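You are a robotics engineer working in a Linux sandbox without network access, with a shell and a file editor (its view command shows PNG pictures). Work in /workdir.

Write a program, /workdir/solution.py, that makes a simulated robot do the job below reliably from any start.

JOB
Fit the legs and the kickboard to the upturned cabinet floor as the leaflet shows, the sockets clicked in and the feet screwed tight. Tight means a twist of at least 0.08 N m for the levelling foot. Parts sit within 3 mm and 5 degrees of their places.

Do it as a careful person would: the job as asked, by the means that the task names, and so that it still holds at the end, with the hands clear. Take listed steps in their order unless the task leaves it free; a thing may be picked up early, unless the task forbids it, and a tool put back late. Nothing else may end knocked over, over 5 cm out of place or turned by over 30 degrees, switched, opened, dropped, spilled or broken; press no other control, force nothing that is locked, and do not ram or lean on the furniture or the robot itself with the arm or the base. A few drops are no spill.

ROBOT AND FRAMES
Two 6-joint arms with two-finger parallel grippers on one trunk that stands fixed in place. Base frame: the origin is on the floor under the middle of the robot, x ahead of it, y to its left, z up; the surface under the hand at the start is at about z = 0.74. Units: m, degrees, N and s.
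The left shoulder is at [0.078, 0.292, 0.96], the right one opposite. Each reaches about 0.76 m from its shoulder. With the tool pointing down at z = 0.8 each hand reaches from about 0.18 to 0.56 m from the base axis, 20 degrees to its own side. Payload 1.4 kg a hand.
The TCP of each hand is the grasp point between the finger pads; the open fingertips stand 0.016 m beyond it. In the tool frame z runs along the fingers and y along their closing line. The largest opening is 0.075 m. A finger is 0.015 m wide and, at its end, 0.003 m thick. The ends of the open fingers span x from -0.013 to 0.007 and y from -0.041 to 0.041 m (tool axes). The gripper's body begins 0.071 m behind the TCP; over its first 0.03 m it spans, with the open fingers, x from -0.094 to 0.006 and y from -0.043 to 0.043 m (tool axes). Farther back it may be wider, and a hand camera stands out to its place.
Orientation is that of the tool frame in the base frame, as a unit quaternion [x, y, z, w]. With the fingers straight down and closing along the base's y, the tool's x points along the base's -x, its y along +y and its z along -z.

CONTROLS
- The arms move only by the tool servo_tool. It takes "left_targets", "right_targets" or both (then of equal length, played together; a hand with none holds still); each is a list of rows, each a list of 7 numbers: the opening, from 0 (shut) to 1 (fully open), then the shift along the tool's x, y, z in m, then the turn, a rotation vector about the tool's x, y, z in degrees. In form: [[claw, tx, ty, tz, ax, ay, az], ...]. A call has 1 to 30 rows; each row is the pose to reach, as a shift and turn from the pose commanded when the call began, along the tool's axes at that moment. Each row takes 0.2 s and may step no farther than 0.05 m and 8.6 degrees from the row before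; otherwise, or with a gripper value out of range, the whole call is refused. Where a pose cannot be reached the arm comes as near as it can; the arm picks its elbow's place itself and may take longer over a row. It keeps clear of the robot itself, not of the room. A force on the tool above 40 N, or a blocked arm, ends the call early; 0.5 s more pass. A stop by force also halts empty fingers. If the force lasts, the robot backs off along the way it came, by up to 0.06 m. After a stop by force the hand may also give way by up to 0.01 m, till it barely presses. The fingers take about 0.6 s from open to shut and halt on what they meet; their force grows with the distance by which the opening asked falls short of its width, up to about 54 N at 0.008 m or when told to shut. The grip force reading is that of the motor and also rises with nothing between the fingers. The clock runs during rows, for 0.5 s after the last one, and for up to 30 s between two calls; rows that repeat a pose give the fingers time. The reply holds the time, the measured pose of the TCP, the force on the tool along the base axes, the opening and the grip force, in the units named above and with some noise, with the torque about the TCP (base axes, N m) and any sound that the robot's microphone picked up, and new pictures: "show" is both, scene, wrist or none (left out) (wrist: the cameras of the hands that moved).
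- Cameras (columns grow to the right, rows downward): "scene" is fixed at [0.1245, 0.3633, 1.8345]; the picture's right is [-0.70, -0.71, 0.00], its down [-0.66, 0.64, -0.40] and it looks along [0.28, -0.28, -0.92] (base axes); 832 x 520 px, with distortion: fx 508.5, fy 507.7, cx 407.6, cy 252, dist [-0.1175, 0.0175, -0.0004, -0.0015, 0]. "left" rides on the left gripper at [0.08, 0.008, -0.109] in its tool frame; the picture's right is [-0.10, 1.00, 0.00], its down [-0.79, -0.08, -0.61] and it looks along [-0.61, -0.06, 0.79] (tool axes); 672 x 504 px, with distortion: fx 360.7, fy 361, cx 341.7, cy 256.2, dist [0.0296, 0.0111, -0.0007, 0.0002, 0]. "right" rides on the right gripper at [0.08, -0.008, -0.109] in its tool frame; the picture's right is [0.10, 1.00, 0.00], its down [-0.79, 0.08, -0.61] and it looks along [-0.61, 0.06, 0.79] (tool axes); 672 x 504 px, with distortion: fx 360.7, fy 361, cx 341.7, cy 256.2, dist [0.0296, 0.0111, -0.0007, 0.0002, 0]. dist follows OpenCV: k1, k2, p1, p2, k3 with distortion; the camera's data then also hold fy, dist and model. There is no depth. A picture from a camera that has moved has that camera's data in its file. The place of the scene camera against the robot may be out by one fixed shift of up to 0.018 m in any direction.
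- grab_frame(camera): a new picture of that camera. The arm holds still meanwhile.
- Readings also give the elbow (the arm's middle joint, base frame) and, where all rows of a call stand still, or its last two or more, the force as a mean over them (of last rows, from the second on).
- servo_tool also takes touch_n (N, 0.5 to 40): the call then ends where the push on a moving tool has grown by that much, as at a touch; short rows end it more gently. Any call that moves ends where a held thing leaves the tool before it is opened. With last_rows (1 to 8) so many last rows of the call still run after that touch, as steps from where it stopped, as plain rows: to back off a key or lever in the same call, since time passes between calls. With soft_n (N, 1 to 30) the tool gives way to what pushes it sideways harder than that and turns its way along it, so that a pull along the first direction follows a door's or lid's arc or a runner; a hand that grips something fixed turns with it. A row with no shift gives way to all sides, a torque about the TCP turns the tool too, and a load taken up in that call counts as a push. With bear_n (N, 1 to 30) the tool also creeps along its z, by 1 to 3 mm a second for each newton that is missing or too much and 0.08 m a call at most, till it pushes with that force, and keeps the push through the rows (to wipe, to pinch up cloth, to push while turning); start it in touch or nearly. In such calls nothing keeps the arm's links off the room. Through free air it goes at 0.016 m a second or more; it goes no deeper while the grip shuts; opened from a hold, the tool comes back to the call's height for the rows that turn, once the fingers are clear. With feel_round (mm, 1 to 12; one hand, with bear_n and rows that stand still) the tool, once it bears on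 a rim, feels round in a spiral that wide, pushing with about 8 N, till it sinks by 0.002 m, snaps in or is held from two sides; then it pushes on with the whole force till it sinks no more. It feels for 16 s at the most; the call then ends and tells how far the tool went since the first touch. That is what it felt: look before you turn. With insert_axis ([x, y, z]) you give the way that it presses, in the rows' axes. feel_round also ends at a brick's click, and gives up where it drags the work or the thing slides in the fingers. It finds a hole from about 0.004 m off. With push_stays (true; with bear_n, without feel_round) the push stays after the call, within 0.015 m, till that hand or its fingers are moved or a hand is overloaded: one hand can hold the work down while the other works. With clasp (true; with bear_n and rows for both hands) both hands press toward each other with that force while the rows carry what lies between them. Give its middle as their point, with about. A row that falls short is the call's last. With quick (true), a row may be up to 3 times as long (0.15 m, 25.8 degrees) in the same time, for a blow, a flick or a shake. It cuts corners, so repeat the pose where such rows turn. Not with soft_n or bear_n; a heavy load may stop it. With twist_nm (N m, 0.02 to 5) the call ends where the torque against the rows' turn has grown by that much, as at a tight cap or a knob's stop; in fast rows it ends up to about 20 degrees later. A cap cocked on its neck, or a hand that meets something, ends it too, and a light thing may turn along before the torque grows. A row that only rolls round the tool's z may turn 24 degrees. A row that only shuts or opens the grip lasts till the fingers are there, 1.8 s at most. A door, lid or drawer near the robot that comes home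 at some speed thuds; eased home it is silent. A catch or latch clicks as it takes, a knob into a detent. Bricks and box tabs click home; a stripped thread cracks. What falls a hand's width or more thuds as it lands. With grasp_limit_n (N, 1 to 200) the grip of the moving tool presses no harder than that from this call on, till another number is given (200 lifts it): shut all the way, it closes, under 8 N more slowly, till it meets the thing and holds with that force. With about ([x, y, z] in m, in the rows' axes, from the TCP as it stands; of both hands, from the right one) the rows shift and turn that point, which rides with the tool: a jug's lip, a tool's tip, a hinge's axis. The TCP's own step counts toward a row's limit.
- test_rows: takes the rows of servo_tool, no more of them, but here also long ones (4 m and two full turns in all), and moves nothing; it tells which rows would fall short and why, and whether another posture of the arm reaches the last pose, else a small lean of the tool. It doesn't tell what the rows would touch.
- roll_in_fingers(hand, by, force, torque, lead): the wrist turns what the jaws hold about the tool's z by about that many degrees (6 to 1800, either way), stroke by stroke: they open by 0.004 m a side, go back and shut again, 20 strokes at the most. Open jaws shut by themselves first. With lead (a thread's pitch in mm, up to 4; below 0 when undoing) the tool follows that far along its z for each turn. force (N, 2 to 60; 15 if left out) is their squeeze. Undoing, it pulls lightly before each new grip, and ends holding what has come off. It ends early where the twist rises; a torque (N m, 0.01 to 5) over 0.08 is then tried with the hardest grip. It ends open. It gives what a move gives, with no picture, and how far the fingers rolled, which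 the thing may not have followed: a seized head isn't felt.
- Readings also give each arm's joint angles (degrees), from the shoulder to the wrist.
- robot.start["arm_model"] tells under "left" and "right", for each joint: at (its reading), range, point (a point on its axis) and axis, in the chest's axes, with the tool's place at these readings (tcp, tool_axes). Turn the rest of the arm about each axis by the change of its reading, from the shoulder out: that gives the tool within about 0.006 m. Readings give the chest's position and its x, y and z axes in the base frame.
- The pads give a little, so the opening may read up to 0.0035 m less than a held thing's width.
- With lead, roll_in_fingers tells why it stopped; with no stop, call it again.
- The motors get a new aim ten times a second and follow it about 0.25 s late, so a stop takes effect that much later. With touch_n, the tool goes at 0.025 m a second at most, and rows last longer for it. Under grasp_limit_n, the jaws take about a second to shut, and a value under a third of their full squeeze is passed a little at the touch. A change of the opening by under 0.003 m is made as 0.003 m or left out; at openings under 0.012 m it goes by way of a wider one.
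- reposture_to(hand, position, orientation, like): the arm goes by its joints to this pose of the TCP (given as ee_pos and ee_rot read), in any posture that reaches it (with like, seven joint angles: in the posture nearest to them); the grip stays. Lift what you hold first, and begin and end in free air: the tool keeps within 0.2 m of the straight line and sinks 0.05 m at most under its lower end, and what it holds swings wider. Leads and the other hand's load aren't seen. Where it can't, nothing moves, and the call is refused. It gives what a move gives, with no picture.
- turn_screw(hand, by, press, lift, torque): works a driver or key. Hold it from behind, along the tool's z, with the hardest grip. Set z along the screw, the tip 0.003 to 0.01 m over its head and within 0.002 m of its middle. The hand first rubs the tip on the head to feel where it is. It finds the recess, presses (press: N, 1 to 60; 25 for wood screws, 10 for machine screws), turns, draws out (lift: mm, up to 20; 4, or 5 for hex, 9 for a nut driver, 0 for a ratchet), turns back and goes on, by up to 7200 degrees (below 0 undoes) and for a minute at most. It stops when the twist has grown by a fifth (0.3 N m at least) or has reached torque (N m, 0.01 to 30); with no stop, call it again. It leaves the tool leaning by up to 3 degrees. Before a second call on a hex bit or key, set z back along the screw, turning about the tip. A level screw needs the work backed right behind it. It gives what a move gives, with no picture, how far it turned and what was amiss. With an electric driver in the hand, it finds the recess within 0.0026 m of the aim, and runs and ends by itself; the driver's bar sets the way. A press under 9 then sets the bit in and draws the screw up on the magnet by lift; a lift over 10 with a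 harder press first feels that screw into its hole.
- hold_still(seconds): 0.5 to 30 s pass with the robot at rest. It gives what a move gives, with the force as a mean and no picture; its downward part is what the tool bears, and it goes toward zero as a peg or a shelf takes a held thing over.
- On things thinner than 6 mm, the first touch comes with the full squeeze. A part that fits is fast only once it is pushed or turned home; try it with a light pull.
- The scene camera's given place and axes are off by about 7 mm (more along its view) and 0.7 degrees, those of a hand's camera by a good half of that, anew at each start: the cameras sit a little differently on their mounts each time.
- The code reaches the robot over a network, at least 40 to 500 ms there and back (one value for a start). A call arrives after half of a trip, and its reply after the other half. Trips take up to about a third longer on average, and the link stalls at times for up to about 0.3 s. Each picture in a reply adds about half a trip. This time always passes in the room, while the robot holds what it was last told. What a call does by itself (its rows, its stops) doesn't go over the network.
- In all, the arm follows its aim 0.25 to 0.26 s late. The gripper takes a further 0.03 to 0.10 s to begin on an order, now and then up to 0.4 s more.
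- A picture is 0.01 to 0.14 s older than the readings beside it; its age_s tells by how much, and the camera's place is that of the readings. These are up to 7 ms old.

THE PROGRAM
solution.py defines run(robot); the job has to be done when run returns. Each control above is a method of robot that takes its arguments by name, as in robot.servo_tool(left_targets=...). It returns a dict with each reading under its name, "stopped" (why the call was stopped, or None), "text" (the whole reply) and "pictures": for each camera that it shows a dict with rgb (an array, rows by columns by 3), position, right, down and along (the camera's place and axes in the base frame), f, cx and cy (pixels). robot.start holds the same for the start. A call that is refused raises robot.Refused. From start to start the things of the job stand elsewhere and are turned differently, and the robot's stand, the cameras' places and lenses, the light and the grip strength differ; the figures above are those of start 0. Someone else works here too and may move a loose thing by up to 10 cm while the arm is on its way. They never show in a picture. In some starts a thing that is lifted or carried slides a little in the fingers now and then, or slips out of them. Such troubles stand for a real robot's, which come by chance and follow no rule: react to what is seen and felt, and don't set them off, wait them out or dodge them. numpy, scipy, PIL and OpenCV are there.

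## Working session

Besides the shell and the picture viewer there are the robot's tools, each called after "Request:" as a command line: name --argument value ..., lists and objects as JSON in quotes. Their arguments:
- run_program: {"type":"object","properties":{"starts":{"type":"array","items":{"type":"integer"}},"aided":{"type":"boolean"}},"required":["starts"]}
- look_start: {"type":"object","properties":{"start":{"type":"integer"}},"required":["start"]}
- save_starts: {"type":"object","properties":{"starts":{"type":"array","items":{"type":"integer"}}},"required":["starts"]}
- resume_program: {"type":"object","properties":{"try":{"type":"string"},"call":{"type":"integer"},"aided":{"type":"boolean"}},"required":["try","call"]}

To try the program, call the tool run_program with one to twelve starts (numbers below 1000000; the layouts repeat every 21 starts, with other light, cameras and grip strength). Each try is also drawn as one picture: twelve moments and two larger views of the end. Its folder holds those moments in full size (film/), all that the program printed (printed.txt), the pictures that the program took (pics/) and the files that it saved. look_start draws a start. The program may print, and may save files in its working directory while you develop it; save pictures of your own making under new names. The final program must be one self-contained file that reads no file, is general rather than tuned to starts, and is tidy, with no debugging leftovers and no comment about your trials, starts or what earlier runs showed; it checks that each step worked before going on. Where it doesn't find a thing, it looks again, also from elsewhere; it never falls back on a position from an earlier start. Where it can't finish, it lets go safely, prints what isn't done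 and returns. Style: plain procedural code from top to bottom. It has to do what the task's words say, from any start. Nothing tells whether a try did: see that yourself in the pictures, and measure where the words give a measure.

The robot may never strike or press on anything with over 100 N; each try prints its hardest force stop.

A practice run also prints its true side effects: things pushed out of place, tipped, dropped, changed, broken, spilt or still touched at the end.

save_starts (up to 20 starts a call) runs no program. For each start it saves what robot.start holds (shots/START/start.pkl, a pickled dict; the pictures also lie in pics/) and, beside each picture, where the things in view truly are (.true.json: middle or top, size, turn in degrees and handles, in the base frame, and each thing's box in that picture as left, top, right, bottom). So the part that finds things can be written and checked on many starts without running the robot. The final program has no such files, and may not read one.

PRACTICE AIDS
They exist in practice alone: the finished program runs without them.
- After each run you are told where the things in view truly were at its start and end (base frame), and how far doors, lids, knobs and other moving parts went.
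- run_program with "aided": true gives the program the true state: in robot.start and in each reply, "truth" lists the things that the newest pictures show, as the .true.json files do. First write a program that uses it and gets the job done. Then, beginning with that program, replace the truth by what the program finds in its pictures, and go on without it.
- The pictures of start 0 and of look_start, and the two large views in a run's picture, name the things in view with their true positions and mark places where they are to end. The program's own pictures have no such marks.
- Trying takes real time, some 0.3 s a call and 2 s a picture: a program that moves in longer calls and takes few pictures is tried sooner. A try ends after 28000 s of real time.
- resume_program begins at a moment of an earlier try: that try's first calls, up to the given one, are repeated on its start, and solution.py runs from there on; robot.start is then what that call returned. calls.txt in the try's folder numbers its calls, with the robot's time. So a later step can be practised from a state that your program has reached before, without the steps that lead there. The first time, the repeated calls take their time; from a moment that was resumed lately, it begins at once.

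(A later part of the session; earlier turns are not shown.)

```bash
cd /workdir && cat src/p60_planning.py src/p65_handling.py
```

```text
# ---------------------------------------------------------------- planning moves

PAD = np.array([-0.002, 0.0, 0.008])
# Per part: its width in the fingers, how low on it their tips may go, the least height of the
# pads' middle, how much higher the very tips still hold it, and the grip force.
HOLDS = {"socket": (0.046, 0.0185, 0.027, 0.008, 200), "leg": (0.032, 0.05, 0.06, 0.023, 200),
         "clip": (0.042, 0.003, 0.008, 0.003, 22), "foot": (0.053, 0.042, 0.052, 0.009, 200),
         "board": (0.016, 0.093, 0.1, 0.0, 200)}
# Per part: its height over the floor when it is home, how far above that it enters, and how
# far off it may be there.
FITS = {"socket": (-0.010, 0.010, 0.0013), "leg": (0.0057, 0.0223, 0.002),
        "clip": (0.028, 0.073, 0.0013), "foot": (0.0703, 0.030, 0.002),
        "board": (0.0, 0.032, 0.002)}
# Per part: in how many turns it fits, the most that the hand may slant while fitting it, and the
# most strain.
LIMITS = {"socket": (4, 29, 0.2), "leg": (4, 41, 0.34), "clip": (1, 41, 0.34),
          "foot": (12, 41, 0.34), "board": (1, 91, 0.9)}
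SIDE_REST = {"socket": 105 * DEG, "leg": 90 * DEG, "foot": 71 * DEG}


def open_width(kind):
    return float(np.clip(HOLDS[kind][0] + 0.02, 0.045, WIDEST))


def grip_choices(kind):
    """Rows of yaw, pitch, shift (mm), whether only the tips hold, and what the choice costs."""
    if kind == "board":
        return [(yaw, pitch, shift, 0, (shift / 240) ** 2) for yaw, pitch, shift in
                product((0, 180), range(-90, 91, 3), range(-150, 151, 10))]
    yaws = [yaw for yaw in np.arange(0, 360, 7.5) if kind != "clip" or abs(yaw % 180 - 90) < 38]
    pitches = range(-40, 61, 4) if kind == "clip" else range(-135, 136, 5)
    rows = [(yaw, pitch, 0, 0, 0.0) for yaw, pitch in product(yaws, pitches)]
    for shift, cost, least in ((0, 0.06, 0), (8, 0.09, 0), (15, 0.14, 0), (-6, 0.2, 50), (-10, 0.3, 55)):
        rows += [(yaw, pitch, shift, 1, cost) for yaw, pitch in product(yaws, range(least, 76, 3))]
    return rows


def grips_of(kind):
    """Tool poses, in a part's frame, that hold it, and their costs."""
    width, low, middle, spare, _ = HOLDS[kind]
    yaw, pitch, shift, shallow, cost = np.array(grip_choices(kind), float).T
    turns = hand_turn(yaw * DEG, pitch * DEG)
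    depth = -(turns @ (np.array([(-0.010, 0, 0.016), (0.007, 0, 0.016)]) - PAD).T)[:, 2].min(1)
    pads = np.c_[MM * shift * np.cos(yaw * DEG), MM * shift * np.sin(yaw * DEG),
                 np.maximum(low + depth, middle) + shallow * spare]
    grips = frame(turns, pads) @ frame(place=-PAD)
    balls = hand_balls(width + 0.004)
    gap = distance_to({"kind": kind, "pose": np.eye(4)}, apply(grips, balls[:, :3])) - balls[:, 3]
    good = (gap.min(1) > 0) & (gap[:, -len(BODY_BALLS):].min(1) > 0.003)
    return grips[good], cost[good]


GRIPS = {kind: grips_of(kind) for kind in HOLDS}


def home_of(kind, seat, turn=0.0):
    """A part's fitted pose in the floor's frame."""
    place = np.array([0, 0.0985, 0]) if kind == "board" else SEATS[seat]
    return frame(rot_z(turn), place + FITS[kind][0] * UP)


def backed_off(tools, distance):
    """Tool poses drawn back, halfway between straight up and along the fingers."""
    return shifted(tools, distance * unit(UP - tools[..., :3, 2]))


def is_tippy(thing):
    return thing["kind"] in ("leg", "foot", "board", "leaflet") and "seat" not in thing


def strain(hand, tools, opening, things, rise=0.035, slack=0.0, most=np.inf):
    """What it costs the hand to work at each tool pose and over it; infinite where it can't.

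    most limits the cost of the posture itself. With a slack of 1, the margins that a plan keeps
    may be used up.
    """
    shape, tools = tools.shape[:-2], tools.reshape(-1, 4, 4)
    things = [dict(thing, care=2.5) if is_tippy(thing) else thing for thing in things]
    cost = np.full(len(tools), np.inf)
    keep = np.nonzero(leeway(joints_for(hand, tools)) > (1.5 - 3.5 * slack) * DEG)[0]
    q, above = joints_for(hand, tools[keep]), joints_for(hand, shifted(tools[keep], rise * UP))
    pads, wrist = apply(tools[keep], PAD), chain(hand, q)[1][:, 3:5, :2]
    total = (np.linalg.norm(wrist - pads[:, None, :2], axis=-1).sum(1) + 0.02 * np.abs(q[:, 5])
             + 0.03 * np.maximum(1 - leeway(q) / (10 * DEG), 0)
             + 0.5 * np.maximum(48 * DEG - np.minimum(q, above)[:, 2], 0))
    gap = np.where((leeway(above) > -(1 + 3.5 * slack) * DEG) & (total < most), 1.0, -1.0)
    for postures in (q, joints_for(hand, backed_off(tools[keep], 0.025)), above, q - RUN_UP):
        clear = np.nonzero(gap > -0.003 * slack)[0]
        for part in np.array_split(clear, len(clear) // 4000 + 1) if len(clear) else []:
            outer, own = clearance(hand, postures[part], opening, things)
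            gap[part] = np.min([gap[part], outer, own / 1.7], 0)
    for failed in WORLD["failed"]:
        total += 0.08 * ((np.linalg.norm(pads - failed[:3, 3], axis=1) < 0.07)
                         & ((tools[keep, :3, :3] * failed[:3, :3]).sum((1, 2)) > 2.9))
    total += 0.45 * np.maximum(1 - gap / 0.008, 0) ** 2
    cost[keep] = np.where(gap > -0.003 * slack, total, np.inf)
    return cost.reshape(shape)


def turns_of(kind):
    return np.arange(LIMITS[kind][0]) * 2 * np.pi / LIMITS[kind][0]


def seat_costs(hand, thing, seat, grips, slack=0.0):
    """Per turn of the part and grip, the cost of fitting it at a seat."""
    kind = thing["kind"]
    things = [t for t in obstacles(thing) if t.get("seat") != seat or kind in ("leg", "board")]
    upright = grips[:, 2, 2] < -np.cos((LIMITS[kind][1] + 8 * slack) * DEG)
    costs = np.full((LIMITS[kind][0], len(grips)), np.inf)
    tools = (WORLD["floor"]["pose"] @ home_of(kind, seat, turns_of(kind)))[:, None] @ grips[upright]
    costs[:, upright] = strain(hand, tools, open_width(kind), things, FITS[kind][1] + 0.012, slack,
                               LIMITS[kind][2] + 0.25 * slack)
    return costs


def pick_costs(hand, thing, poses, grips, slack=0.0):
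    """Per pose of a part and grip, the cost of taking it up or putting it down there."""
    tools = poses[..., None, :, :] @ grips
    slant = np.abs(tools[..., 2, 1])
    level = slant < np.sin(np.where(poses[..., None, 2, 2] < 0.9, 36, 8 + 12 * slack) * DEG)
    costs = np.full(level.shape, np.inf)
    costs[level] = 0.4 * strain(hand, tools[level], open_width(thing["kind"]), obstacles(thing),
                                slack=slack)
    return costs + 0.4 * slant


def takings(thing):
    """The poses in which a part can be taken; the board's top may be drawn near in its stand."""
    pose = thing["pose"]
    if not any(distance_to(stand, pose[:3, 3]) < 0 for stand in things_of("stand")):
        return pose[None]
    side, pivot = np.sign(pose[0, 1]), frame(place=0.012 * UP)
    more = np.clip(6 * DEG - side * np.arcsin(pose[2, 1]), 0, 7 * DEG) * np.array([0, 0.5, 1])
    return pose @ pivot @ frame(rot_x(side * more)) @ inverse(pivot)


def picks_of(thing):
    """Per hand and grip, the cost of taking a part from where it is."""
    grips, costs = GRIPS[thing["kind"]]
    return {hand: pick_costs(hand, thing, takings(thing), grips).min(0) + costs for hand in HANDS}


def fits_of(thing, seat):
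    """Per hand and grip, the cost of fitting a part at a seat."""
    grips, costs = GRIPS[thing["kind"]]
    firm = costs < 0.1
    fits = {hand: np.full(len(grips), np.inf) for hand in HANDS}
    for hand in HANDS:
        fits[hand][firm] = seat_costs(hand, thing, seat, grips[firm]).min(0) + 7 * costs[firm]
    return fits


def is_fallen(thing):
    return tilt_of(thing["pose"]) > 20 * DEG


def board_rests(board):
    """Poses in which the board can stand free on the table, the roomiest first."""
    poses = frame(rot_z(np.arange(0, 360, 15) * DEG)[:, None], level_grid(*AREA, 0.04).reshape(-1, 3))
    poses = poses.reshape(-1, 4, 4)
    ends = apply(poses, [(-0.17, 0, 0), (0.17, 0, 0)])[..., :2]
    poses = poses[(ends @ WORLD["ground"][:, :2].T + WORLD["ground"][:, 2]).max((1, 2)) < 0.01]
    spine = apply(poses, box(np.linspace(-0.17, 0.17, 12), [0], (0.01, 0.06)))
    gap = np.min([distance_to(t, spine).min(1) - 0.02 * (t["kind"] in COUNTS)
                  for t in obstacles(board) + [TRUNK]], 0)
    order = np.argsort(-np.minimum(gap, 0.08) + WORLD["random"].uniform(0, 0.02, len(gap)))
    return poses[order[gap[order] > 0.025][:500]]


def rest_poses(thing):
    """Poses in which a part can be put down: the small ones on the cabinet floor's free middle."""
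    kind, pose = thing["kind"], thing["pose"]
    if kind == "board":
        return board_rests(thing)
    spots = apply(WORLD["floor"]["pose"], box((-0.035, 0.035), (-0.075, -0.025, 0.025, 0.075), [0]))
    for other in obstacles(thing, WORLD["floor"]):
        spots = spots[distance_to(other, spots + 0.02 * UP) > 0.045]
    tilts = [np.eye(3)]
    if is_fallen(thing) and kind in SIDE_REST:
        tilts.append(rot_x(SIDE_REST[kind]) @ rot_z(np.arctan2(pose[2, 0], pose[2, 1])))
    poses = np.array([resting(kind, rot_z(yaw * DEG) @ tilt)
                      for tilt in tilts for yaw in range(0, 360, 15)])
    poses = shifted(poses, -middle_of({"kind": kind, "pose": poses}) * (1, 1, 0))
    return shifted(poses, spots[:, None]).reshape(-1, 4, 4)


def some_of(costs, count):
    """Indices of some cheap choices, not all alike."""
    order = np.argsort(costs + WORLD["random"].uniform(0, 0.06, len(costs)))[:count]
    return order[np.isfinite(costs[order])]


def staged_plan(thing, picks, fits):
    """The first move of the cheapest way to a seat that puts the part down on the way."""
    poses, (grips, costs) = rest_poses(thing), GRIPS[thing["kind"]]
    level = (np.abs((thing["pose"] @ grips)[:, 2, 1]) < np.sin(4 * DEG)) & (costs == 0)
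    chosen = {hand: np.unique(np.concatenate([some_of(picks[hand], 60), some_of(fits[hand], 90),
                                              np.nonzero(level & is_fallen(thing))[0]]))
              for hand in HANDS}
    rests = {hand: pick_costs(hand, thing, poses, grips[chosen[hand]]) for hand in HANDS}
    to_go = np.full(len(poses), np.inf)
    for _ in range(3):
        onward = {hand: np.minimum(fits[hand][chosen[hand]], 0.3 + (rests[hand] + to_go[:, None])
                                   .min(0, initial=np.inf)) + costs[chosen[hand]] for hand in HANDS}
        to_go = np.min([(rests[hand] + onward[hand]).min(1, initial=np.inf) for hand in HANDS], 0)
    plan, least = None, np.inf
    for hand in HANDS:
        total = picks[hand][chosen[hand]] + rests[hand] + to_go[:, None]
        if total.min(initial=np.inf) < least:
            least, (pose, grip) = total.min(), peak(-total)
            plan = {"hand": hand, "thing": thing, "seat": None, "pose": poses[pose],
                    "grip": grips[chosen[hand][grip]]}
    return plan


def plan_move(things, seats):
    """The next move: share the parts out to the seats, and serve the farthest seat first."""
    picks = [picks_of(thing) for thing in things]
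    fits = [fits_of(things[0], seat) for seat in seats]
    direct = np.array([[[pick[hand] + fit[hand] for hand in HANDS] for fit in fits] for pick in picks])
    staged = np.array([[0.7 + min(min(pick[hand].min() for hand in HANDS), 5)] for pick in picks])
    table = np.minimum(direct.min((2, 3)), staged)
    ahead = apply(WORLD["floor"]["pose"], SEATS[seats])[:, 0]
    for i, j in sorted(zip(*linear_sum_assignment(table)), key=lambda pair: -ahead[pair[1]]):
        plan = staged_plan(things[i], picks[i], fits[j]) if staged[i, 0] <= table[i, j] < 5 else None
        if plan:
            return plan
        if np.isfinite(direct[i, j].min()):
            side, grip = peak(-direct[i, j])
            return {"hand": HANDS[side], "thing": things[i], "seat": seats[j],
                    "grip": GRIPS[things[i]["kind"]][0][grip]}
    return None


def loose_parts(*but):
    return [t for t in obstacles(*but) if t["kind"] in COUNTS and "seat" not in t]


def aside_plan(thing):
    """A move that puts a part out of the way."""
    return staged_plan(thing, picks_of(thing), fits_of(thing, 2))


def clearing_plan(things, seats):
    """A move that takes away what keeps the hands from these parts."""
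    everything = WORLD["things"]
    middles = np.array([middle_of(thing) for thing in things])
    for blocker in sorted(loose_parts(*things), key=lambda t: distance_to(t, middles).min())[:4]:
        WORLD["things"] = obstacles(blocker)
        freed = plan_move(things, seats)
        WORLD["things"] = everything
        plan = freed and aside_plan(blocker)
        if plan:
            return plan
    return None


def next_move(kind, seats):
    """The next move toward fitting parts of a kind; a part that lies on a seat goes first."""
    homes = WORLD["floor"]["pose"] @ np.array([home_of(kind, seat) for seat in seats])
    points = apply(np.vstack([homes, over(homes, FITS[kind][1])]), SKINS[kind])
    blockers = [t for t in loose_parts() if distance_to(t, points).min() < 0.004]
    if blockers and blockers[0]["kind"] != kind:
        return aside_plan(blockers[0])
    things = blockers[:1] or [t for t in loose_parts() if t["kind"] == kind]
    if not things:
        raise RuntimeError("a %s isn't to be found" % kind)
    return plan_move(things, seats) or clearing_plan(things, seats)


# ---------------------------------------------------------------- taking parts up and putting them down

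SURE = {"socket": 0.82, "leg": 0.82, "clip": 0.72, "foot": 0.72}


def measure(view, thing, slack, reaches=(22, 11, 5, 3, 2)):
    fit = fit_turned([view], thing, slack, reaches)
    dbg_fit("m", [view], [thing], drawn(thing), fit)  #D
    return fit


def standing(pose, height):
    return frame(rot_z(yaw_of(pose)), (*pose[:2, 3], height))


def sight_part(view, thing):
    """Where a view has a part that is at rest; one that hardly shows is taken to be as it was."""
    fit = measure(view, thing, slack_of(thing) * (2, 2, 2, 1, 1, 1))
    if fit["edges"] < 25:
        return thing["pose"]
    if fit["share"] < 0.52:
        raise RuntimeError("a %s isn't where it was" % thing["kind"])
    return fit["pose"]


def holds(hand, kind):
    return abs(ARMS[hand]["opening"] + 0.001 - HOLDS[kind][0]) < (0.008 if kind == "foot" else 0.005)


def grasp(hand, kind, force):
    set_claw(hand, 0.0, 6, grasp_limit_n=force)
    dbg_arm("shut", hand)  #D
    if not holds(hand, kind):
        set_claw(hand, open_width(kind))
        raise RuntimeError("the fingers missed the %s" % kind)


def follow_up(planned, seen, kind):
    """The planned pose of a part, put where it is seen; a round one keeps its turn."""
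    if kind in ("clip", "board"):
        return seen
    axis = np.cross(planned[:3, 2], seen[:3, 2])
    return frame(turn_of(axis) @ planned[:3, :3], seen[:3, 3])


def look_before(hand, thing, tool):
    """Go toward a part and look at it. Returns its pose as the camera has it."""
    kind = thing["kind"]
    if kind == "board":
        top = apply(thing["pose"], box((-0.15, 0.15), [0], [0.115]))
        q = best_lookout(hand, [[thing]], top)
    else:
        q = joints_for(hand, backed_off(tool, 0.05))
        q = q if leeway(q) > -2 * DEG else joints_for(hand, drawn_up(hand, tool, 0.04))
    reply = travel(hand, q, claw=open_width(kind) / WIDEST, rest=2, show="wrist")
    view = hand_view(hand, reply)
    return sight_board(view, thing["pose"], False) if kind == "board" else sight_part(view, thing)


def pick(plan):
    """Take a part up, looking at it on the way down. Tells whether it was where the plan had it."""
    hand, thing, grip = plan["hand"], plan["thing"], plan["grip"]
    kind, planned, poses = thing["kind"], thing["pose"], takings(thing)
    taken = poses[pick_costs(hand, thing, poses, grip[None])[:, 0].argmin()]
    park(other_hand(hand))
    seen = look_before(hand, thing, taken @ grip)
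    thing["pose"] = frame(seen[:3, :3], (*seen[:2, 3], planned[2, 3]))
    change = step_between(planned, thing["pose"])
    turned = abs(wrap(change[5], 2 * np.pi / LIMITS[kind][0])) > 12 * DEG
    if np.linalg.norm(change[:3]) > 0.007 or tilt_of(inverse(planned) @ seen) > 7 * DEG or (
            turned and kind != "foot" and not is_fallen(thing)):
        return False
    if kind == "board":
        seen = shifted(taken, change[:3])
        travel(hand, joints_for(hand, backed_off(seen @ grip, 0.04)))
    for allowed in (0.003, 0.004, 0.005):
        tool = follow_up(planned, seen, kind) @ grip
        reply = run_in(hand, joints_for(hand, tool), show="none" if kind == "board" else "wrist")
        if kind != "board":
            fit = measure(hand_view(hand, reply), dict(thing, pose=seen), slack_of(thing) / 2,
                          (10, 5, 3, 2))
            seen = fit["pose"] if fit["share"] > 0.75 and fit["count"] > 30 else seen
        tool = follow_up(planned, seen, kind) @ grip
        dbg_arm("at grasp", hand, tool)  #D
        if np.linalg.norm((inverse(tool) @ tool_now(hand))[:3, 3] * (1, 0.6, 1)) < allowed:
            break
    grasp(hand, kind, HOLDS[kind][4])
    held = inverse(tool_now(hand)) @ seen
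    held[1, 3] -= apply(held, apply(grip, PAD))[1]
    ARMS[hand]["held"] = {"thing": thing, "grip": held}
    lift_clear(hand)
    return True


def drawn_up(hand, tool, rise):
    """A tool pose drawn up, or back where the arm doesn't reach so far."""
    poses = (shifted(tool, rise * UP), backed_off(tool, rise), shifted(tool, -rise * tool[:3, 2]),
             shifted(tool, rise / 2 * UP))
    return next((pose for pose in poses if leeway(joints_for(hand, pose)) > -3 * DEG), tool)


def raised(hand, rise):
    return drawn_up(hand, tool_now(hand), rise)


def lift_clear(hand):
    """Raise the held part until it is out of whatever it stood in or on."""
    skin = apply(part_now(hand), SKINS[ARMS[hand]["held"]["thing"]["kind"]])
    rises = np.arange(0.035, 0.1, 0.005)
    spare = np.min([distance_to(t, skin + rises[:, None, None] * UP).min(1) for t in obstacles()], 0)
    unhindered(hand, glide(hand, raised(hand, rises[np.argmax(spare > 0.012)]), 0.2))


def part_now(hand):
    return tool_now(hand) @ ARMS[hand]["held"]["grip"]


def tool_for(hand, part):
    return part @ inverse(ARMS[hand]["held"]["grip"])


def over(pose, height):
    return shifted(pose, np.multiply.outer(height, UP))


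def height_over(hand, pose):
    return part_now(hand)[2, 3] - pose[2, 3]


def measure_grip(view, search=True):
    """Find how the part sits in the fingers; it may have slid or swung. Tells if it was found."""
    held = ARMS[view["hand"]]["held"]
    kind, fits = held["thing"]["kind"], []
    slides = np.arange(0, 0.043 if kind == "leg" else 0.015, 0.007)
    for swing, slide in product((0, 10, -10, 20, -20), slides) if search else [(0, 0)]:
        pose = view["tool"] @ frame(rot_y(swing * DEG)) @ held["grip"]
        thing = {"kind": kind, "pose": shifted(pose, -slide * UP)}
        fits.append(measure(view, thing, np.r_[0.004, 0.004, 0.004, 0.04, 0.04, 0.05]))
        if fits[-1]["share"] > SURE[kind]:
            break
    fit = max(fits, key=lambda fit: fit["share"])
    found = fit["share"] > SURE[kind] - 0.2 * search
    if found:
        held["grip"] = inverse(view["tool"]) @ fit["pose"]
    return found


def showing_place(hand, part):
    """A posture near to that pose of the held part, where its outline shows best."""
    held = ARMS[hand]["held"]
    shifts = np.vstack([prism(circle(0.06, 10), 0, 0.015), prism(circle(0.03, 5), 0.02, 0.05)])
    postures = joints_for(hand, tool_for(hand, shifted(part, shifts)))
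    scores = np.minimum(room(hand, postures) - 0.012, np.minimum(leeway(postures) + 2 * DEG, 0))
    for k in np.nonzero(scores == 0)[0]:
        view = view_from(hand, postures[k])
        thing = {"kind": held["thing"]["kind"], "pose": view["tool"] @ held["grip"]}
        channels = visible_edges(view, [thing], drawn(), 10)[2]
        scores[k] = (1 / (channels ** 2).sum(1)).sum() * (1 - 4 * shifts[k, 2])
    return postures[scores.argmax()]


def show_part(hand, near):
    """Measure the held part near a pose."""
    kind = ARMS[hand]["held"]["thing"]["kind"]
    view = hand_view(hand, travel(hand, showing_place(hand, near), rest=2, show="wrist"))
    if not holds(hand, kind) or not measure_grip(view):
        raise RuntimeError("the %s isn't in the fingers as it was" % kind)


def lower(hand, pose, height, force, side=0.0, step=0.002, **options):
    """Take the held part down to a height over a pose, with a push of that force."""
    kind, start = ARMS[hand]["held"]["thing"]["kind"], height_over(hand, pose)
    heights = np.linspace(start, height, int(abs(start - height) / step) + 3)[1:]
    postures = joints_for(hand, tool_for(hand, over(pose, heights)))
    load = jacobian(hand, postures[-1], pose[:3, 3])[:3].T @ (side - force * UP)
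    reply = follow(hand, postures, load=load, rest=2, **options)
    dbg_part("lower %.0f %s" % (height / MM, force), hand, pose)  #D
    if not holds(hand, kind):
        raise RuntimeError("the %s has left the fingers" % kind)
    return reply


def let_go(hand):
    """Open without strain on the part, and draw the hand up. Returns the view from there."""
    thing = ARMS[hand]["held"]["thing"]
    thing["pose"], ARMS[hand]["held"] = part_now(hand), None
    relax(hand)
    goal = raised(hand, 0.045)
    set_claw(hand, open_width(thing["kind"]))
    dbg_arm("open", hand)  #D
    return hand_view(hand, unhindered(hand, glide(hand, goal, rest=2, show="wrist")))


def best_rest(hand, wanted=None):
    """The wanted pose for putting the held part down, unless another suits the grip far better."""
    held = ARMS[hand]["held"]
    poses = rest_poses(dict(held["thing"], pose=part_now(hand)))
    poses = poses if wanted is None else np.concatenate([wanted[None], poses])
    costs = pick_costs(hand, held["thing"], poses, inverse(held["grip"])[None], 1.0)[:, 0]
    if wanted is not None:
        costs += 0.3 * np.linalg.norm(poses - wanted, axis=(1, 2)) ** 0.5
    if not np.isfinite(costs.min(initial=np.inf)):
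        raise RuntimeError("there is no place to put the %s down" % held["thing"]["kind"])
    return poses[costs.argmin()]


def put_down(hand, wanted=None):
    """Set the held part down, to take it anew."""
    thing = ARMS[hand]["held"]["thing"]
    pose = best_rest(hand, wanted)
    if thing["kind"] == "board":
        show_board(hand, over(pose, 0.05), [])
    else:
        show_part(hand, over(pose, 0.04))
    pose = best_rest(hand, pose)
    travel(hand, joints_for(hand, tool_for(hand, over(pose, 0.025))), 0.6)
    run_in(hand, joints_for(hand, tool_for(hand, over(pose, 0.006))))
    for height in (-0.001, -0.003, -0.005):
        if height > -0.004 or height_over(hand, pose) > 0.001:
            lower(hand, pose, height, 0)
    view = let_go(hand)
    thing["pose"] = frame(pose[:3, :3], (*thing["pose"][:2, 3], pose[2, 3]))
    if thing["kind"] == "board":
        seen = sight_board(hand_view(other_hand(hand)), thing["pose"], False)
    else:
        seen = sight_part(view, thing)
    thing["pose"] = frame(seen[:3, :3], (*seen[:2, 3], pose[2, 3]))
```

```bash
cd /workdir && cat src/p70_fitting.py src/p80_board.py src/p90_run.py
```

```text
# ---------------------------------------------------------------- fitting the small parts

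THREAD = 0.012
PITCH = 0.004
# Per part: the heights over home and the pushes by which it goes down, once it has entered.
WAYS_DOWN = {"socket": [(-0.0005, force) for force in (8, 16, 22, 28, 33)],
             "leg": [(0.002, 0), (-0.001, 4)],
             "clip": [(0.055, 0), (0.04, 0), (0.022, 0), (0.005, 0), (-0.001, 4)],
             "foot": [(THREAD + 0.008, 0), (THREAD + 0.002, 0), (THREAD - 0.002, 0)]}


def fitted(kind, seat):
    return next((t for t in things_of(kind) if t.get("seat") == seat), None)


def floor_near(view, seat, others):
    """The floor's pose as a view has it, weighted toward one seat."""
    things = floor_things(WORLD["floor"]["pose"])
    things.insert(0, things.pop(seat + 1))
    things += [t for t in obstacles() if "seat" in t and t["kind"] in ("socket", "leg")]
    others = drawn(WORLD["floor"], *things) + others
    fit = fit_edges([view], things, others, np.r_[0.006, 0.006, 0.002, 0.005, 0.005, 0.02],
                    (10, 5, 3, 2))
    dbg_fit("floor", [view], things, others, fit)  #D
    if fit["share"] < 0.55 or fit["count"] < 25:
        raise RuntimeError("the cabinet floor isn't where it was")
    move_floor(standing(fit["pose"], FLOOR_TOP) @ frame(place=-SEATS[seat]))
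    return fit["pose"] @ frame(place=-SEATS[seat])


def sight_home(view, seat, target):
    """The held part's fitted pose as a view has it; target gives it in the floor's frame."""
    held = ARMS[view["hand"]]["held"]
    held["thing"]["pose"] = view["tool"] @ held["grip"]
    return floor_near(view, seat, [held["thing"]]) @ target


def best_target(hand, seat):
    """The held part's fitted pose in the floor's frame, turned as suits the grip."""
    held = ARMS[hand]["held"]
    kind = held["thing"]["kind"]
    costs = seat_costs(hand, held["thing"], seat, inverse(held["grip"])[None], 1.0)[:, 0]
    if not np.isfinite(costs.min()):
        raise RuntimeError("the %s can't be fitted as it is held" % kind)
    return home_of(kind, seat, turns_of(kind)[costs.argmin()])


def line_up(hand, seat):
    """Measure the held part beside its seat and bring it over that. Returns its target."""
    rim = FITS[ARMS[hand]["held"]["thing"]["kind"]][1]
    show_part(hand, over(WORLD["floor"]["pose"] @ best_target(hand, seat), rim + 0.018))
    target = best_target(hand, seat)
    waiting = tool_for(hand, over(WORLD["floor"]["pose"] @ target, rim + 0.016))
    if leeway(joints_for(hand, waiting)) > -4 * DEG:
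        travel(hand, joints_for(hand, waiting), 0.6)
    return target


def hover(hand, seat, target, home):
    """Bring the held part to just over the rim. Returns its fitted pose and whether it is true.

    The second joint alone lets the part down the last bit, so the part waits on that joint's arc.
    """
    kind = ARMS[hand]["held"]["thing"]["kind"]
    rim = over(home, FITS[kind][1])
    drop = jacobian(hand, joints_for(hand, tool_for(hand, rim)), rim[:3, 3])[:3, 1]
    drop /= -drop[2]
    reply = run_in(hand, joints_for(hand, tool_for(hand, shifted(rim, -0.005 * drop))), show="wrist")
    for trims in range(5):
        view = hand_view(hand, reply)
        if kind == "socket":
            measure_grip(view, False)
        home = sight_home(view, seat, target)
        place = part_now(hand)[:3, 3]
        miss = place - over(home, FITS[kind][1])[:3, 3]
        height, miss = miss[2], miss + miss[2] * drop
        dbg("hover", kind, trims, height / MM, (miss / MM).round(1))  #D
        if height < 0.013 and np.linalg.norm(miss) < FITS[kind][2]:
            return home, True
        if trims == 4 or not 0.0005 < height < 0.013 or np.linalg.norm(miss) > 0.008:
            return home, False
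        reply = trim(hand, place, miss, show="wrist")


def let_down(hand, rim):
    """Lower the held part to just under a rim, by the second joint alone."""
    goal = posture(hand)
    goal[1] -= (height_over(hand, rim) + 0.002) / jacobian(hand, goal, rim[:3, 3])[2, 1]
    for more in (0.2, 0.7, 1.2):
        follow(hand, np.linspace(posture(hand), goal + (0, more * DEG, 0, 0, 0, 0), 5)[1:])
        dbg_part("dropped", hand, rim)  #D
        if height_over(hand, rim) < 0.0005:
            return


def enter(hand, seat, target):
    """Let the held part down on its seat until it sinks in. Returns its fitted pose, if it does."""
    kind = ARMS[hand]["held"]["thing"]["kind"]
    rim, depth = FITS[kind][1], 0.005 if kind == "socket" else 0.008
    home = WORLD["floor"]["pose"] @ target
    for attempt in range(4):
        home, true = hover(hand, seat, target, home)
        if not true:
            continue
        let_down(hand, over(home, rim))
        view = hand_view(hand, lower(hand, home, rim - depth, 0, show="wrist"))
        home = sight_home(view, seat, target)
        miss = apply(inverse(over(home, rim)), part_now(hand)[:3, 3])
        dbg_part("landed %d" % attempt, hand, over(home, rim))  #D
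        aside = np.hypot(*miss[:2])
        if (miss[2] < -0.4 * depth and aside < 0.003) or (kind == "socket" and aside < 0.0008):
            return home
    return None


def push_home(hand, seat, target, home):
    """Take a part that has entered all the way down. Tells whether it got there."""
    kind = ARMS[hand]["held"]["thing"]["kind"]
    WORLD["sounds"] = ""
    for height, force in WAYS_DOWN[kind]:
        lower(hand, home, height, force)
        if kind == "socket" and "snap" in WORLD["sounds"]:
            return True
        if height_over(hand, home) > height + 0.012:
            return False
    for _ in range(3):
        view = hand_view(hand, relax(hand, show="wrist"))
        measure_grip(view, False)
        home = sight_home(view, seat, target)
        miss = step_between(over(home, THREAD * (kind == "foot")), part_now(hand))
        dbg("pushed", kind, mmd(miss))  #D
        square = kind != "clip" or abs(miss[5]) < 2 * DEG
        if square and miss[2] < (0.0012 if kind == "socket" else 0.004):
            return True
        lower(hand, home, *WAYS_DOWN[kind][-1])
    return False


def seated_pose(kind, seat, pose):
    """A part's pose on its seat, if a measured pose in the floor's frame is about that."""
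    keyed = kind in ("socket", "leg")
    home = home_of(kind, seat, yaw_of(pose) - keyed * wrap(yaw_of(pose), np.pi / 2))
    miss, thread = pose[:3, 3] - home[:3, 3], THREAD * (kind == "foot")
    dbg("seated?", kind, mmd(step_between(home, pose)), yaw_of(pose) / DEG)  #D
    proud = {"socket": 0.005 if "snap" in WORLD["sounds"] else 0.0025,
             "foot": THREAD + 0.007}.get(kind, 0.005)
    if np.hypot(*miss[:2]) > 0.005 or tilt_of(pose) > 6 * DEG or miss[2] > proud:
        return None
    if kind == "clip" and abs(yaw_of(pose)) > 4 * DEG:
        return None
    return WORLD["floor"]["pose"] @ over(home, np.clip(miss[2], 0, thread))


def fit_part(hand, seat):
    """Fit the held part, and see that it stays."""
    thing = ARMS[hand]["held"]["thing"]
    kind = thing["kind"]
    for _ in range(4):
        target = line_up(hand, seat)
        home = enter(hand, seat, target)
        if home is not None and push_home(hand, seat, target, home):
            break
        rise = FITS[kind][1] + 0.018 - height_over(hand, WORLD["floor"]["pose"] @ target)
        unhindered(hand, glide(hand, raised(hand, max(rise, 0.005)), 0.2))
    else:
        raise RuntimeError("the %s doesn't go into its place" % kind)
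    view = let_go(hand)
    floor = floor_near(view, seat, [])
    thing["pose"] = over(floor @ target, THREAD * (kind == "foot"))
    fit = measure(view, thing, spread(3, 3), (10, 5, 3, 2))
    pose = seated_pose(kind, seat, inverse(floor) @ fit["pose"])
    dbg_truth(kind, thing["pose"][:2, 3])  #D
    if fit["share"] < 0.5 or pose is None:
        raise RuntimeError("the %s hasn't stayed in its place" % kind)
    thing.update(seat=seat, pose=pose)


# ---------------------------------------------------------------- screwing the feet in

KNOB = 0.055


def widest_stroke(hand, top, things):
    """Tool turns for the widest clockwise stroke about a foot, with as little pitch as will do."""
    bearing = bearing_of(hand, top)
    best, most = [], 0
    for pitch in np.arange(0, 42, 4) * DEG:
        turns = hand_turn(bearing + np.arange(78, -79, -6) * DEG, pitch)
        costs = strain(hand, frame(turns, top) @ frame(place=-PAD), WIDEST, things, 0.012, most=0.4)
        labels, count = ndimage.label(costs < 0.5)
        for label in range(1, count + 1):
            worth = (1 - costs[labels == label]).sum() * np.exp(-pitch / (45 * DEG))
            if worth > most:
                best, most = turns[labels == label], worth
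    return most, hand, best


def sight_foot(view, foot):
    """Measure how far a foot has yet to go in."""
    seat = foot["seat"]
    fit = measure(view, foot, np.r_[0.003, 0.003, 0.003, 0.02, 0.02, 0.3], (14, 6, 3, 2))
    if fit["share"] < 0.5:
        raise RuntimeError("a foot isn't where it was")
    home = WORLD["floor"]["pose"] @ home_of("foot", seat)
    height = fit["pose"][2, 3] - home[2, 3]
    foot["pose"] = over(standing(fit["pose"], home[2, 3]), np.clip(height, 0, THREAD))
    dbg("foot height", height / MM)  #D
    dbg_truth("foot", home[:2, 3])  #D
    return height


def resists(hand, top):
    """Twist the held foot a little further with the hardest grip. Tells whether it stays behind."""
    set_claw(hand, 0.0, 6, grasp_limit_n=200)
    goal = frame(rot_z(-4 * DEG), top) @ shifted(tool_now(hand), -top)
    follow(hand, joints_for(hand, goal), rest=3)
    short = step_between(goal, tool_now(hand))[5]
    dbg_arm("twist", hand, goal)  #D
    relax(hand)
    return short > 1.5 * DEG


def screw_tight(foot):
    """Turn a foot in by its knob, stroke by stroke, until it is down and tight."""
    top = apply(foot["pose"], KNOB * UP)
    things = obstacles(foot, fitted("leg", foot["seat"]))
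    _, hand, turns = max((widest_stroke(hand, top - THREAD * UP, things) for hand in HANDS),
                         key=lambda stroke: stroke[0])
    if len(turns) < 5:
        raise RuntimeError("no hand has room to turn a foot")
    dbg("STROKE", hand, len(turns), np.arccos(-turns[0][2, 2]) / DEG)  #D
    park(other_hand(hand))
    reached = len(turns) // 2
    above = drawn_up(hand, frame(turns[reached], top) @ frame(place=-PAD), 0.03)
    reply = travel(hand, joints_for(hand, above), claw=1.0, rest=2, show="wrist")
    sight_foot(hand_view(hand, reply), foot)
    unhindered(hand, glide(hand, frame(turns[reached], apply(foot["pose"], KNOB * UP))
                           @ frame(place=-PAD)))
    for _ in range(int(1500 / (6 * len(turns) - 12)) + 4):
        tools = frame(turns, apply(foot["pose"], KNOB * UP)) @ frame(place=-PAD)
        reply = follow(hand, joints_for(hand, tools[reached::-1]), rest=2, show="wrist")
        height = sight_foot(hand_view(hand, unhindered(hand, reply)), foot)
        grasp(hand, "foot", 15)
        sink = np.minimum(PITCH * np.arange(len(turns)) / 60, max(height, 0))
        reply = follow(hand, joints_for(hand, over(tools, -sink)), rest=2, twist_nm=0.15)
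        dbg_arm("turned", hand, tools[-1])  #D
        reached = int((turns * tool_now(hand)[:3, :3]).sum((1, 2)).argmax())
        foot["pose"] = over(foot["pose"], -sink[reached])
        if reply["stopped"] and height - sink[reached] < 0.005:
            foot["tight"] = resists(hand, apply(foot["pose"], KNOB * UP))
        set_claw(hand, WIDEST)
        if foot.get("tight"):
            unhindered(hand, glide(hand, raised(hand, 0.03)))
            foot["pose"] = WORLD["floor"]["pose"] @ home_of("foot", foot["seat"])
            return
    raise RuntimeError("a foot doesn't get tight")


# ---------------------------------------------------------------- the kickboard

RAILS = np.array([(-0.115, -0.01, 0.022), (0.115, -0.01, 0.022)])


def best_lookout(hand, groups, points):
    """A clear posture from which the camera measures groups of things best at these points."""
    postures = lookouts(hand, points.mean(0), (0.2, 0.45), 4000)
    postures = postures[room(hand, postures) > 0.04][:50]
    doubts = []
    for q in postures:
        view, doubt = view_from(hand, q), 0.0
        for group in groups:
            others = drawn(*sum(groups, []), WORLD["floor"]) + sum(
                (other for other in groups if other is not group), [])
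            edges, normals, _ = visible_edges(view, group, others, 4, 8.0)
            rows = edge_rows(view, edges, normals, points.mean(0))
            spreads = np.linalg.inv(rows.T @ rows + np.diag(spread(20, 5) ** -2))
            for point in points - points.mean(0):
                carry = np.c_[np.eye(3), np.cross(point, np.eye(3))]
                doubt += np.trace(carry @ spreads @ carry.T)
        doubts.append(doubt)
    if not doubts:
        raise RuntimeError("the %s camera has no place to look from" % hand)
    dbg("lookout", len(doubts), np.sqrt(np.sort(doubts)[:3] / len(points)) / MM)  #D
    return postures[np.argmin(doubts)]


def floor_group():
    return floor_things(WORLD["floor"]["pose"]) + [
        t for t in obstacles() if "seat" in t and t["kind"] in ("socket", "leg")]


def sight_board(view, pose, with_floor):
    """The board's pose as a view has it; with the floor in view too, it is set against that."""
    board = {"kind": "board", "pose": pose}
    fits = []
    for sag in (0, 4, -4, 8, -8):
        fits.append(measure(view, dict(board, pose=pose @ frame(rot_y(sag * DEG))), spread(10, 4)))
        if fits[-1]["share"] > 0.68:
            break
    fit = max(fits, key=lambda fit: fit["share"])
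    if fit["share"] < 0.5:
        raise RuntimeError("the board isn't where it should be")
    if not with_floor:
        return fit["pose"]
    floor = floor_near(view, 2, [dict(board, pose=fit["pose"])])
    return WORLD["floor"]["pose"] @ inverse(floor) @ fit["pose"]


def watch_board(hand, with_floor=True):
    """Measure the held board with the other hand's camera."""
    if not holds(hand, "board"):
        raise RuntimeError("the board has left the fingers")
    pose = sight_board(hand_view(other_hand(hand)), part_now(hand), with_floor)
    ARMS[hand]["held"]["grip"] = inverse(tool_now(hand)) @ pose


def show_board(hand, pose, groups):
    """Carry the board to a pose, and have the other hand's camera watch it."""
    park(other_hand(hand))
    travel(hand, joints_for(hand, tool_for(hand, pose)), 0.4)
    board = {"kind": "board", "pose": part_now(hand)}
    lookout = best_lookout(other_hand(hand), [[board]] + groups, apply(pose, RAILS))
    travel(other_hand(hand), lookout, rest=2)
    watch_board(hand, bool(groups))


def rail_misses(pose, target):
    """How far each of the board's rails is from its place, in the floor's axes."""
    return apply(inverse(WORLD["floor"]["pose"]) @ pose, RAILS) - apply(target, RAILS)


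def slide_on(hand, target):
    """Lean the board on the clips' heads and let its rails down over them. Tells if both went."""
    for _ in range(6):
        waiting = WORLD["floor"]["pose"] @ shifted(target, (0, 0.005, FITS["board"][1]))
        run_in(hand, joints_for(hand, tool_for(hand, waiting)))
        watch_board(hand)
        miss = rail_misses(part_now(hand), target)
        dbg("waiting", (miss / MM).round(1).tolist())  #D
        if abs(miss[:, 0].mean()) < 0.002 and np.ptp(miss[:, 1:], axis=0).max() < 0.004:
            break
    for height, push in ((0.028, 0), (0.022, 0), (0.016, 0), (0.011, 0), (0.005, 0), (-0.001, 2)):
        floor = WORLD["floor"]["pose"]
        lower(hand, floor @ target, height, push, -1.5 * floor[:3, 1] * (height > 0.01), 0.001)
        watch_board(hand)
        miss = rail_misses(part_now(hand), target)
        dbg("sliding", height / MM, (miss / MM).round(1).tolist())  #D
        if miss[:, 2].max() > max(height + 0.007, 0.016):
            return False
    return miss[:, 2].max() < 0.004 and np.abs(miss[:, 1]).max() < 0.003


def fit_board(hand):
    """Slide the held board down on the clips, and see that it stays."""
    board, target = ARMS[hand]["held"]["thing"], best_target(hand, 0)
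    show_board(hand, WORLD["floor"]["pose"] @ shifted(target, (0, 0.02, 0.045)), [floor_group()])
    for _ in range(5):
        if slide_on(hand, target):
            break
        lower(hand, WORLD["floor"]["pose"] @ target, FITS["board"][1] + 0.006, 0)
        watch_board(hand)
    else:
        raise RuntimeError("the board doesn't go down on the clips")
    let_go(hand)
    pose, board["pose"] = board["pose"], shifted(board["pose"], -UP)
    board["pose"] = sight_board(hand_view(other_hand(hand)), pose, True)
    dbg("board", (rail_misses(board["pose"], target) / MM).round(1).tolist())  #D
    if np.abs(rail_misses(board["pose"], target)).max() > 0.004:
        raise RuntimeError("the board hasn't stayed in its place")
    board["seat"] = 0


# ---------------------------------------------------------------- the job

STEPS = {"socket": (0, 1, 2, 3), "leg": (0, 1, 2, 3), "clip": (2, 3), "foot": (0, 1, 2, 3),
         "board": (0,)}


def glance():
    """Take the floor's place from the first pictures, if they show it."""
    for hand in HANDS:
        view = hand_view(hand, WORLD["reply"])
        fit = None if WORLD["floor"] else sight_floor(view)
        if fit:
            know_floor(view, fit)


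def take_stock():
    """Calibrate the arms, if they aren't yet, and find all things anew."""
    for hand in HANDS:
        if not ARMS[hand]["calibrated"]:
            park(other_hand(hand))
            calibration_tour(hand)
    survey()


def free_seats(kind):
    return [seat for seat in STEPS[kind] if not fitted(kind, seat)]


def loose_feet():
    return [foot for foot in things_of("foot") if "seat" in foot and not foot.get("tight")]


def next_step():
    """Do the next thing that the leaflet asks for."""
    WORLD["plan"] = {}
    if loose_feet():
        screw_tight(loose_feet()[0])
        return
    kind = next(kind for kind in STEPS if free_seats(kind))
    plan = next_move(kind, free_seats(kind))
    if not plan:
        raise RuntimeError("no hand can take a %s to its place" % kind)
    dbg_plan(plan)  #D
    WORLD["plan"] = plan
    if not pick(plan):
        return
    if plan["seat"] is None:
        put_down(plan["hand"], plan["pose"])
    elif kind == "board":
        fit_board(plan["hand"])
    else:
        fit_part(plan["hand"], plan["seat"])


def set_aside(hand):
    """Put down what the hand still holds: in a good place, or else straight below."""
    kind = ARMS[hand]["held"]["thing"]["kind"]
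    try:
        lift_clear(hand)
        put_down(hand)
    except RuntimeError:
        if ARMS[hand]["held"] and holds(hand, kind):
            lowest = apply(part_now(hand), corners(kind))[:, 2].min()
            glide(hand, shifted(tool_now(hand), (TABLE - lowest) * UP), 0.2, touch_n=4)


def empty_hands():
    for hand, arm in ARMS.items():
        if arm["held"] and holds(hand, arm["held"]["thing"]["kind"]):
            set_aside(hand)
        arm["held"] = None
        if arm["claw"] < 0.5:
            set_claw(hand, min(max(arm["opening"] + 0.02, 0.045), WIDEST))
            glide(hand, raised(hand, 0.04))


def undone():
    missing = ["%d x %s not fitted" % (len(free_seats(kind)), kind) for kind in STEPS if free_seats(kind)]
    return missing + ["a foot not tight"] * len(loose_feet())


def run(robot):
    begin(robot)
    glance()
    dbg_resume(robot)  #D
    troubles = 0
    for _ in range(90):
        try:
            if not WORLD["known"]:
                empty_hands()
                take_stock()
            dbg_state("step")  #D
            next_step()
        except (RuntimeError, robot.Refused) as trouble:
            print("Trouble: %s." % trouble)
            dbg("TROUBLE", trouble)  #D
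            WORLD["failed"] += [tool_now(hand) for hand in HANDS]
            WORLD["known"], troubles = False, troubles + 1
        if troubles > 12 or not undone():
            break
    try:
        empty_hands()
        for hand in HANDS:
            park(hand)
    except (RuntimeError, robot.Refused) as trouble:
        print("The hands aren't clear: %s." % trouble)
    print("Not done: " + ", ".join(undone()) + "." if undone() else "All parts are fitted.")
```

```bash
cd /workdir && ls runs | tail -30 && cat tmp/lg.sh && bash tmp/lg.sh 032_start0 495 545 220 | head -120
```

```text
028_start10
028_start2
028_start3
028_start4
028_start5
028_start6
028_start7
028_start8
028_start9
029_start11
029_start12
029_start13
029_start14
029_start15
029_start16
029_start17
029_start18
029_start19
029_start20
030_start17
031_start0
031_start12
031_start2
031_start9
032_start0
032_start1
032_start12
032_start2
032_start3
032_start9
#!/bin/bash
# lg.sh RUN from to
awk -v a=$2 -v b=$3 '$1>=a && $1<=b' /workdir/runs/$1/out.txt | grep -v -E "s confirm|s part |s leaflet" | sed -E 's/ sd \[[^]]*\]//; s/  +/ /g; s/\[ /[/g; s/\. / /g; s/\.\]/]/g' | cut -c1-${4:-190}
495 1387s fit m foot 0.97 124 d [0.7 0.2 -0.1 -0.8 0.7 -5.1] at [248.3 165.3 830.7] 25.7 1.1
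495 1387s foot height 4.36
495 1387s truth foot [0.248, 0.168, 0.86] [0.828, 0.893] yaw -124 tilt 0
496 1391s shut l tcp [240.7 166.1 890.2] lag [-0.3 -0.8 -0.2 0.7 1.3 0.1] F [3.3 -2.6 0.3] T [-0.04, -0.03, 0.0] o 53.2 13
498 1396s ! servo_tool {'stopped': 'stopped in row 13 (left hand): the torque grew by the amount asked; the commanded pose is now the measured one', 'stopped in row 13 (left hand)': 'the torque grew by the amount asked; 
498 1399s turned l tcp [250.5 168.3 889.1] err [2.1 1.3 -4.7 0.2 -1.2 5.4] lag [0 0 0 0 0 0] F [0.6 0.9 -0.2] T [-0.02, -0.05, -0.01] o 52.9 12
500 1402s twist l tcp [251 168.5 889 ] err [0.3 0.3 -0.1 -0.1 0.1 3 ] lag [0.8 -1.1 1.1 0 -0 -3.4] F [4.2 -2.3 0.4] T [-0.17, -0.04, 0.46] o 52.4 52.4
503 1406s STATE step
503 1406s PLAN foot [207 -191 772] tilt 0 right seat 1 slant 0 pad [0 0 52] [30 6 145 30 89 28]
506 1423s fit m foot 1.00 83 d [-3.9 2.5 2.6 -0 -0 -0.1] at [202.7 -188.5 742.2] 9.3 0.3
508 1427s fit m foot 0.89 71 d [0.1 -0.4 -0.6 0 -0 0.7] at [202.8 -188.8 741.6] 10.0 0.2
508 1427s at grasp r tcp [200.4 -183.7 803.7] err [-0.7 5.3 2.1 0.4 0.5 -0.2] lag [0 0.5 1.2 -1.4 1.5 0.2] F [0.9 -0.8 2.9] T [0.03, 0.13, 0.05] o 72.9 0.1
510 1430s fit m foot 0.92 77 d [0.8 -0.5 -0.1 -0 -0 -0.5] at [203.6 -189.3 741.5] 9.5 0.2
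510 1430s at grasp r tcp [203.4 -186.6 803.9] err [1.6 2.9 2.4 0.4 0.1 -0.4] lag [0.4 0.6 1.7 -1.7 1.5 0.3] F [1 -1.4 2.8] T [0.04, 0.07, 0.07] o 72.9 0.1
511 1432s shut r tcp [203.2 -186.4 803.6] lag [0.3 0.5 1.7 -1.6 1.5 0.2] F [2 -0.9 5.9] T [0.04, -0.04, 0.04] o 53.1 54.2
512 1432s ! servo_tool {'stopped': 'stopped in row 6 (right hand): the held thing left the tool; the commanded pose is now the measured one', 'stopped in row 6 (right hand)': 'the held thing left the tool; the commanded 
512 1435s TROUBLE the right arm was stopped: stopped in row 6 (right hand): the held thing left the tool; the commanded pose is now the measured one
538 1523s WORLD floor[319, 48, 748] block[446, -282, 762] board[515, 27, 803] stand[514, 28, 755] leaflet[750, -210, 872] foot[271, -251, 772]t180
538 1523s STATE step
538 1523s TROUBLE no hand can take a foot to its place
```

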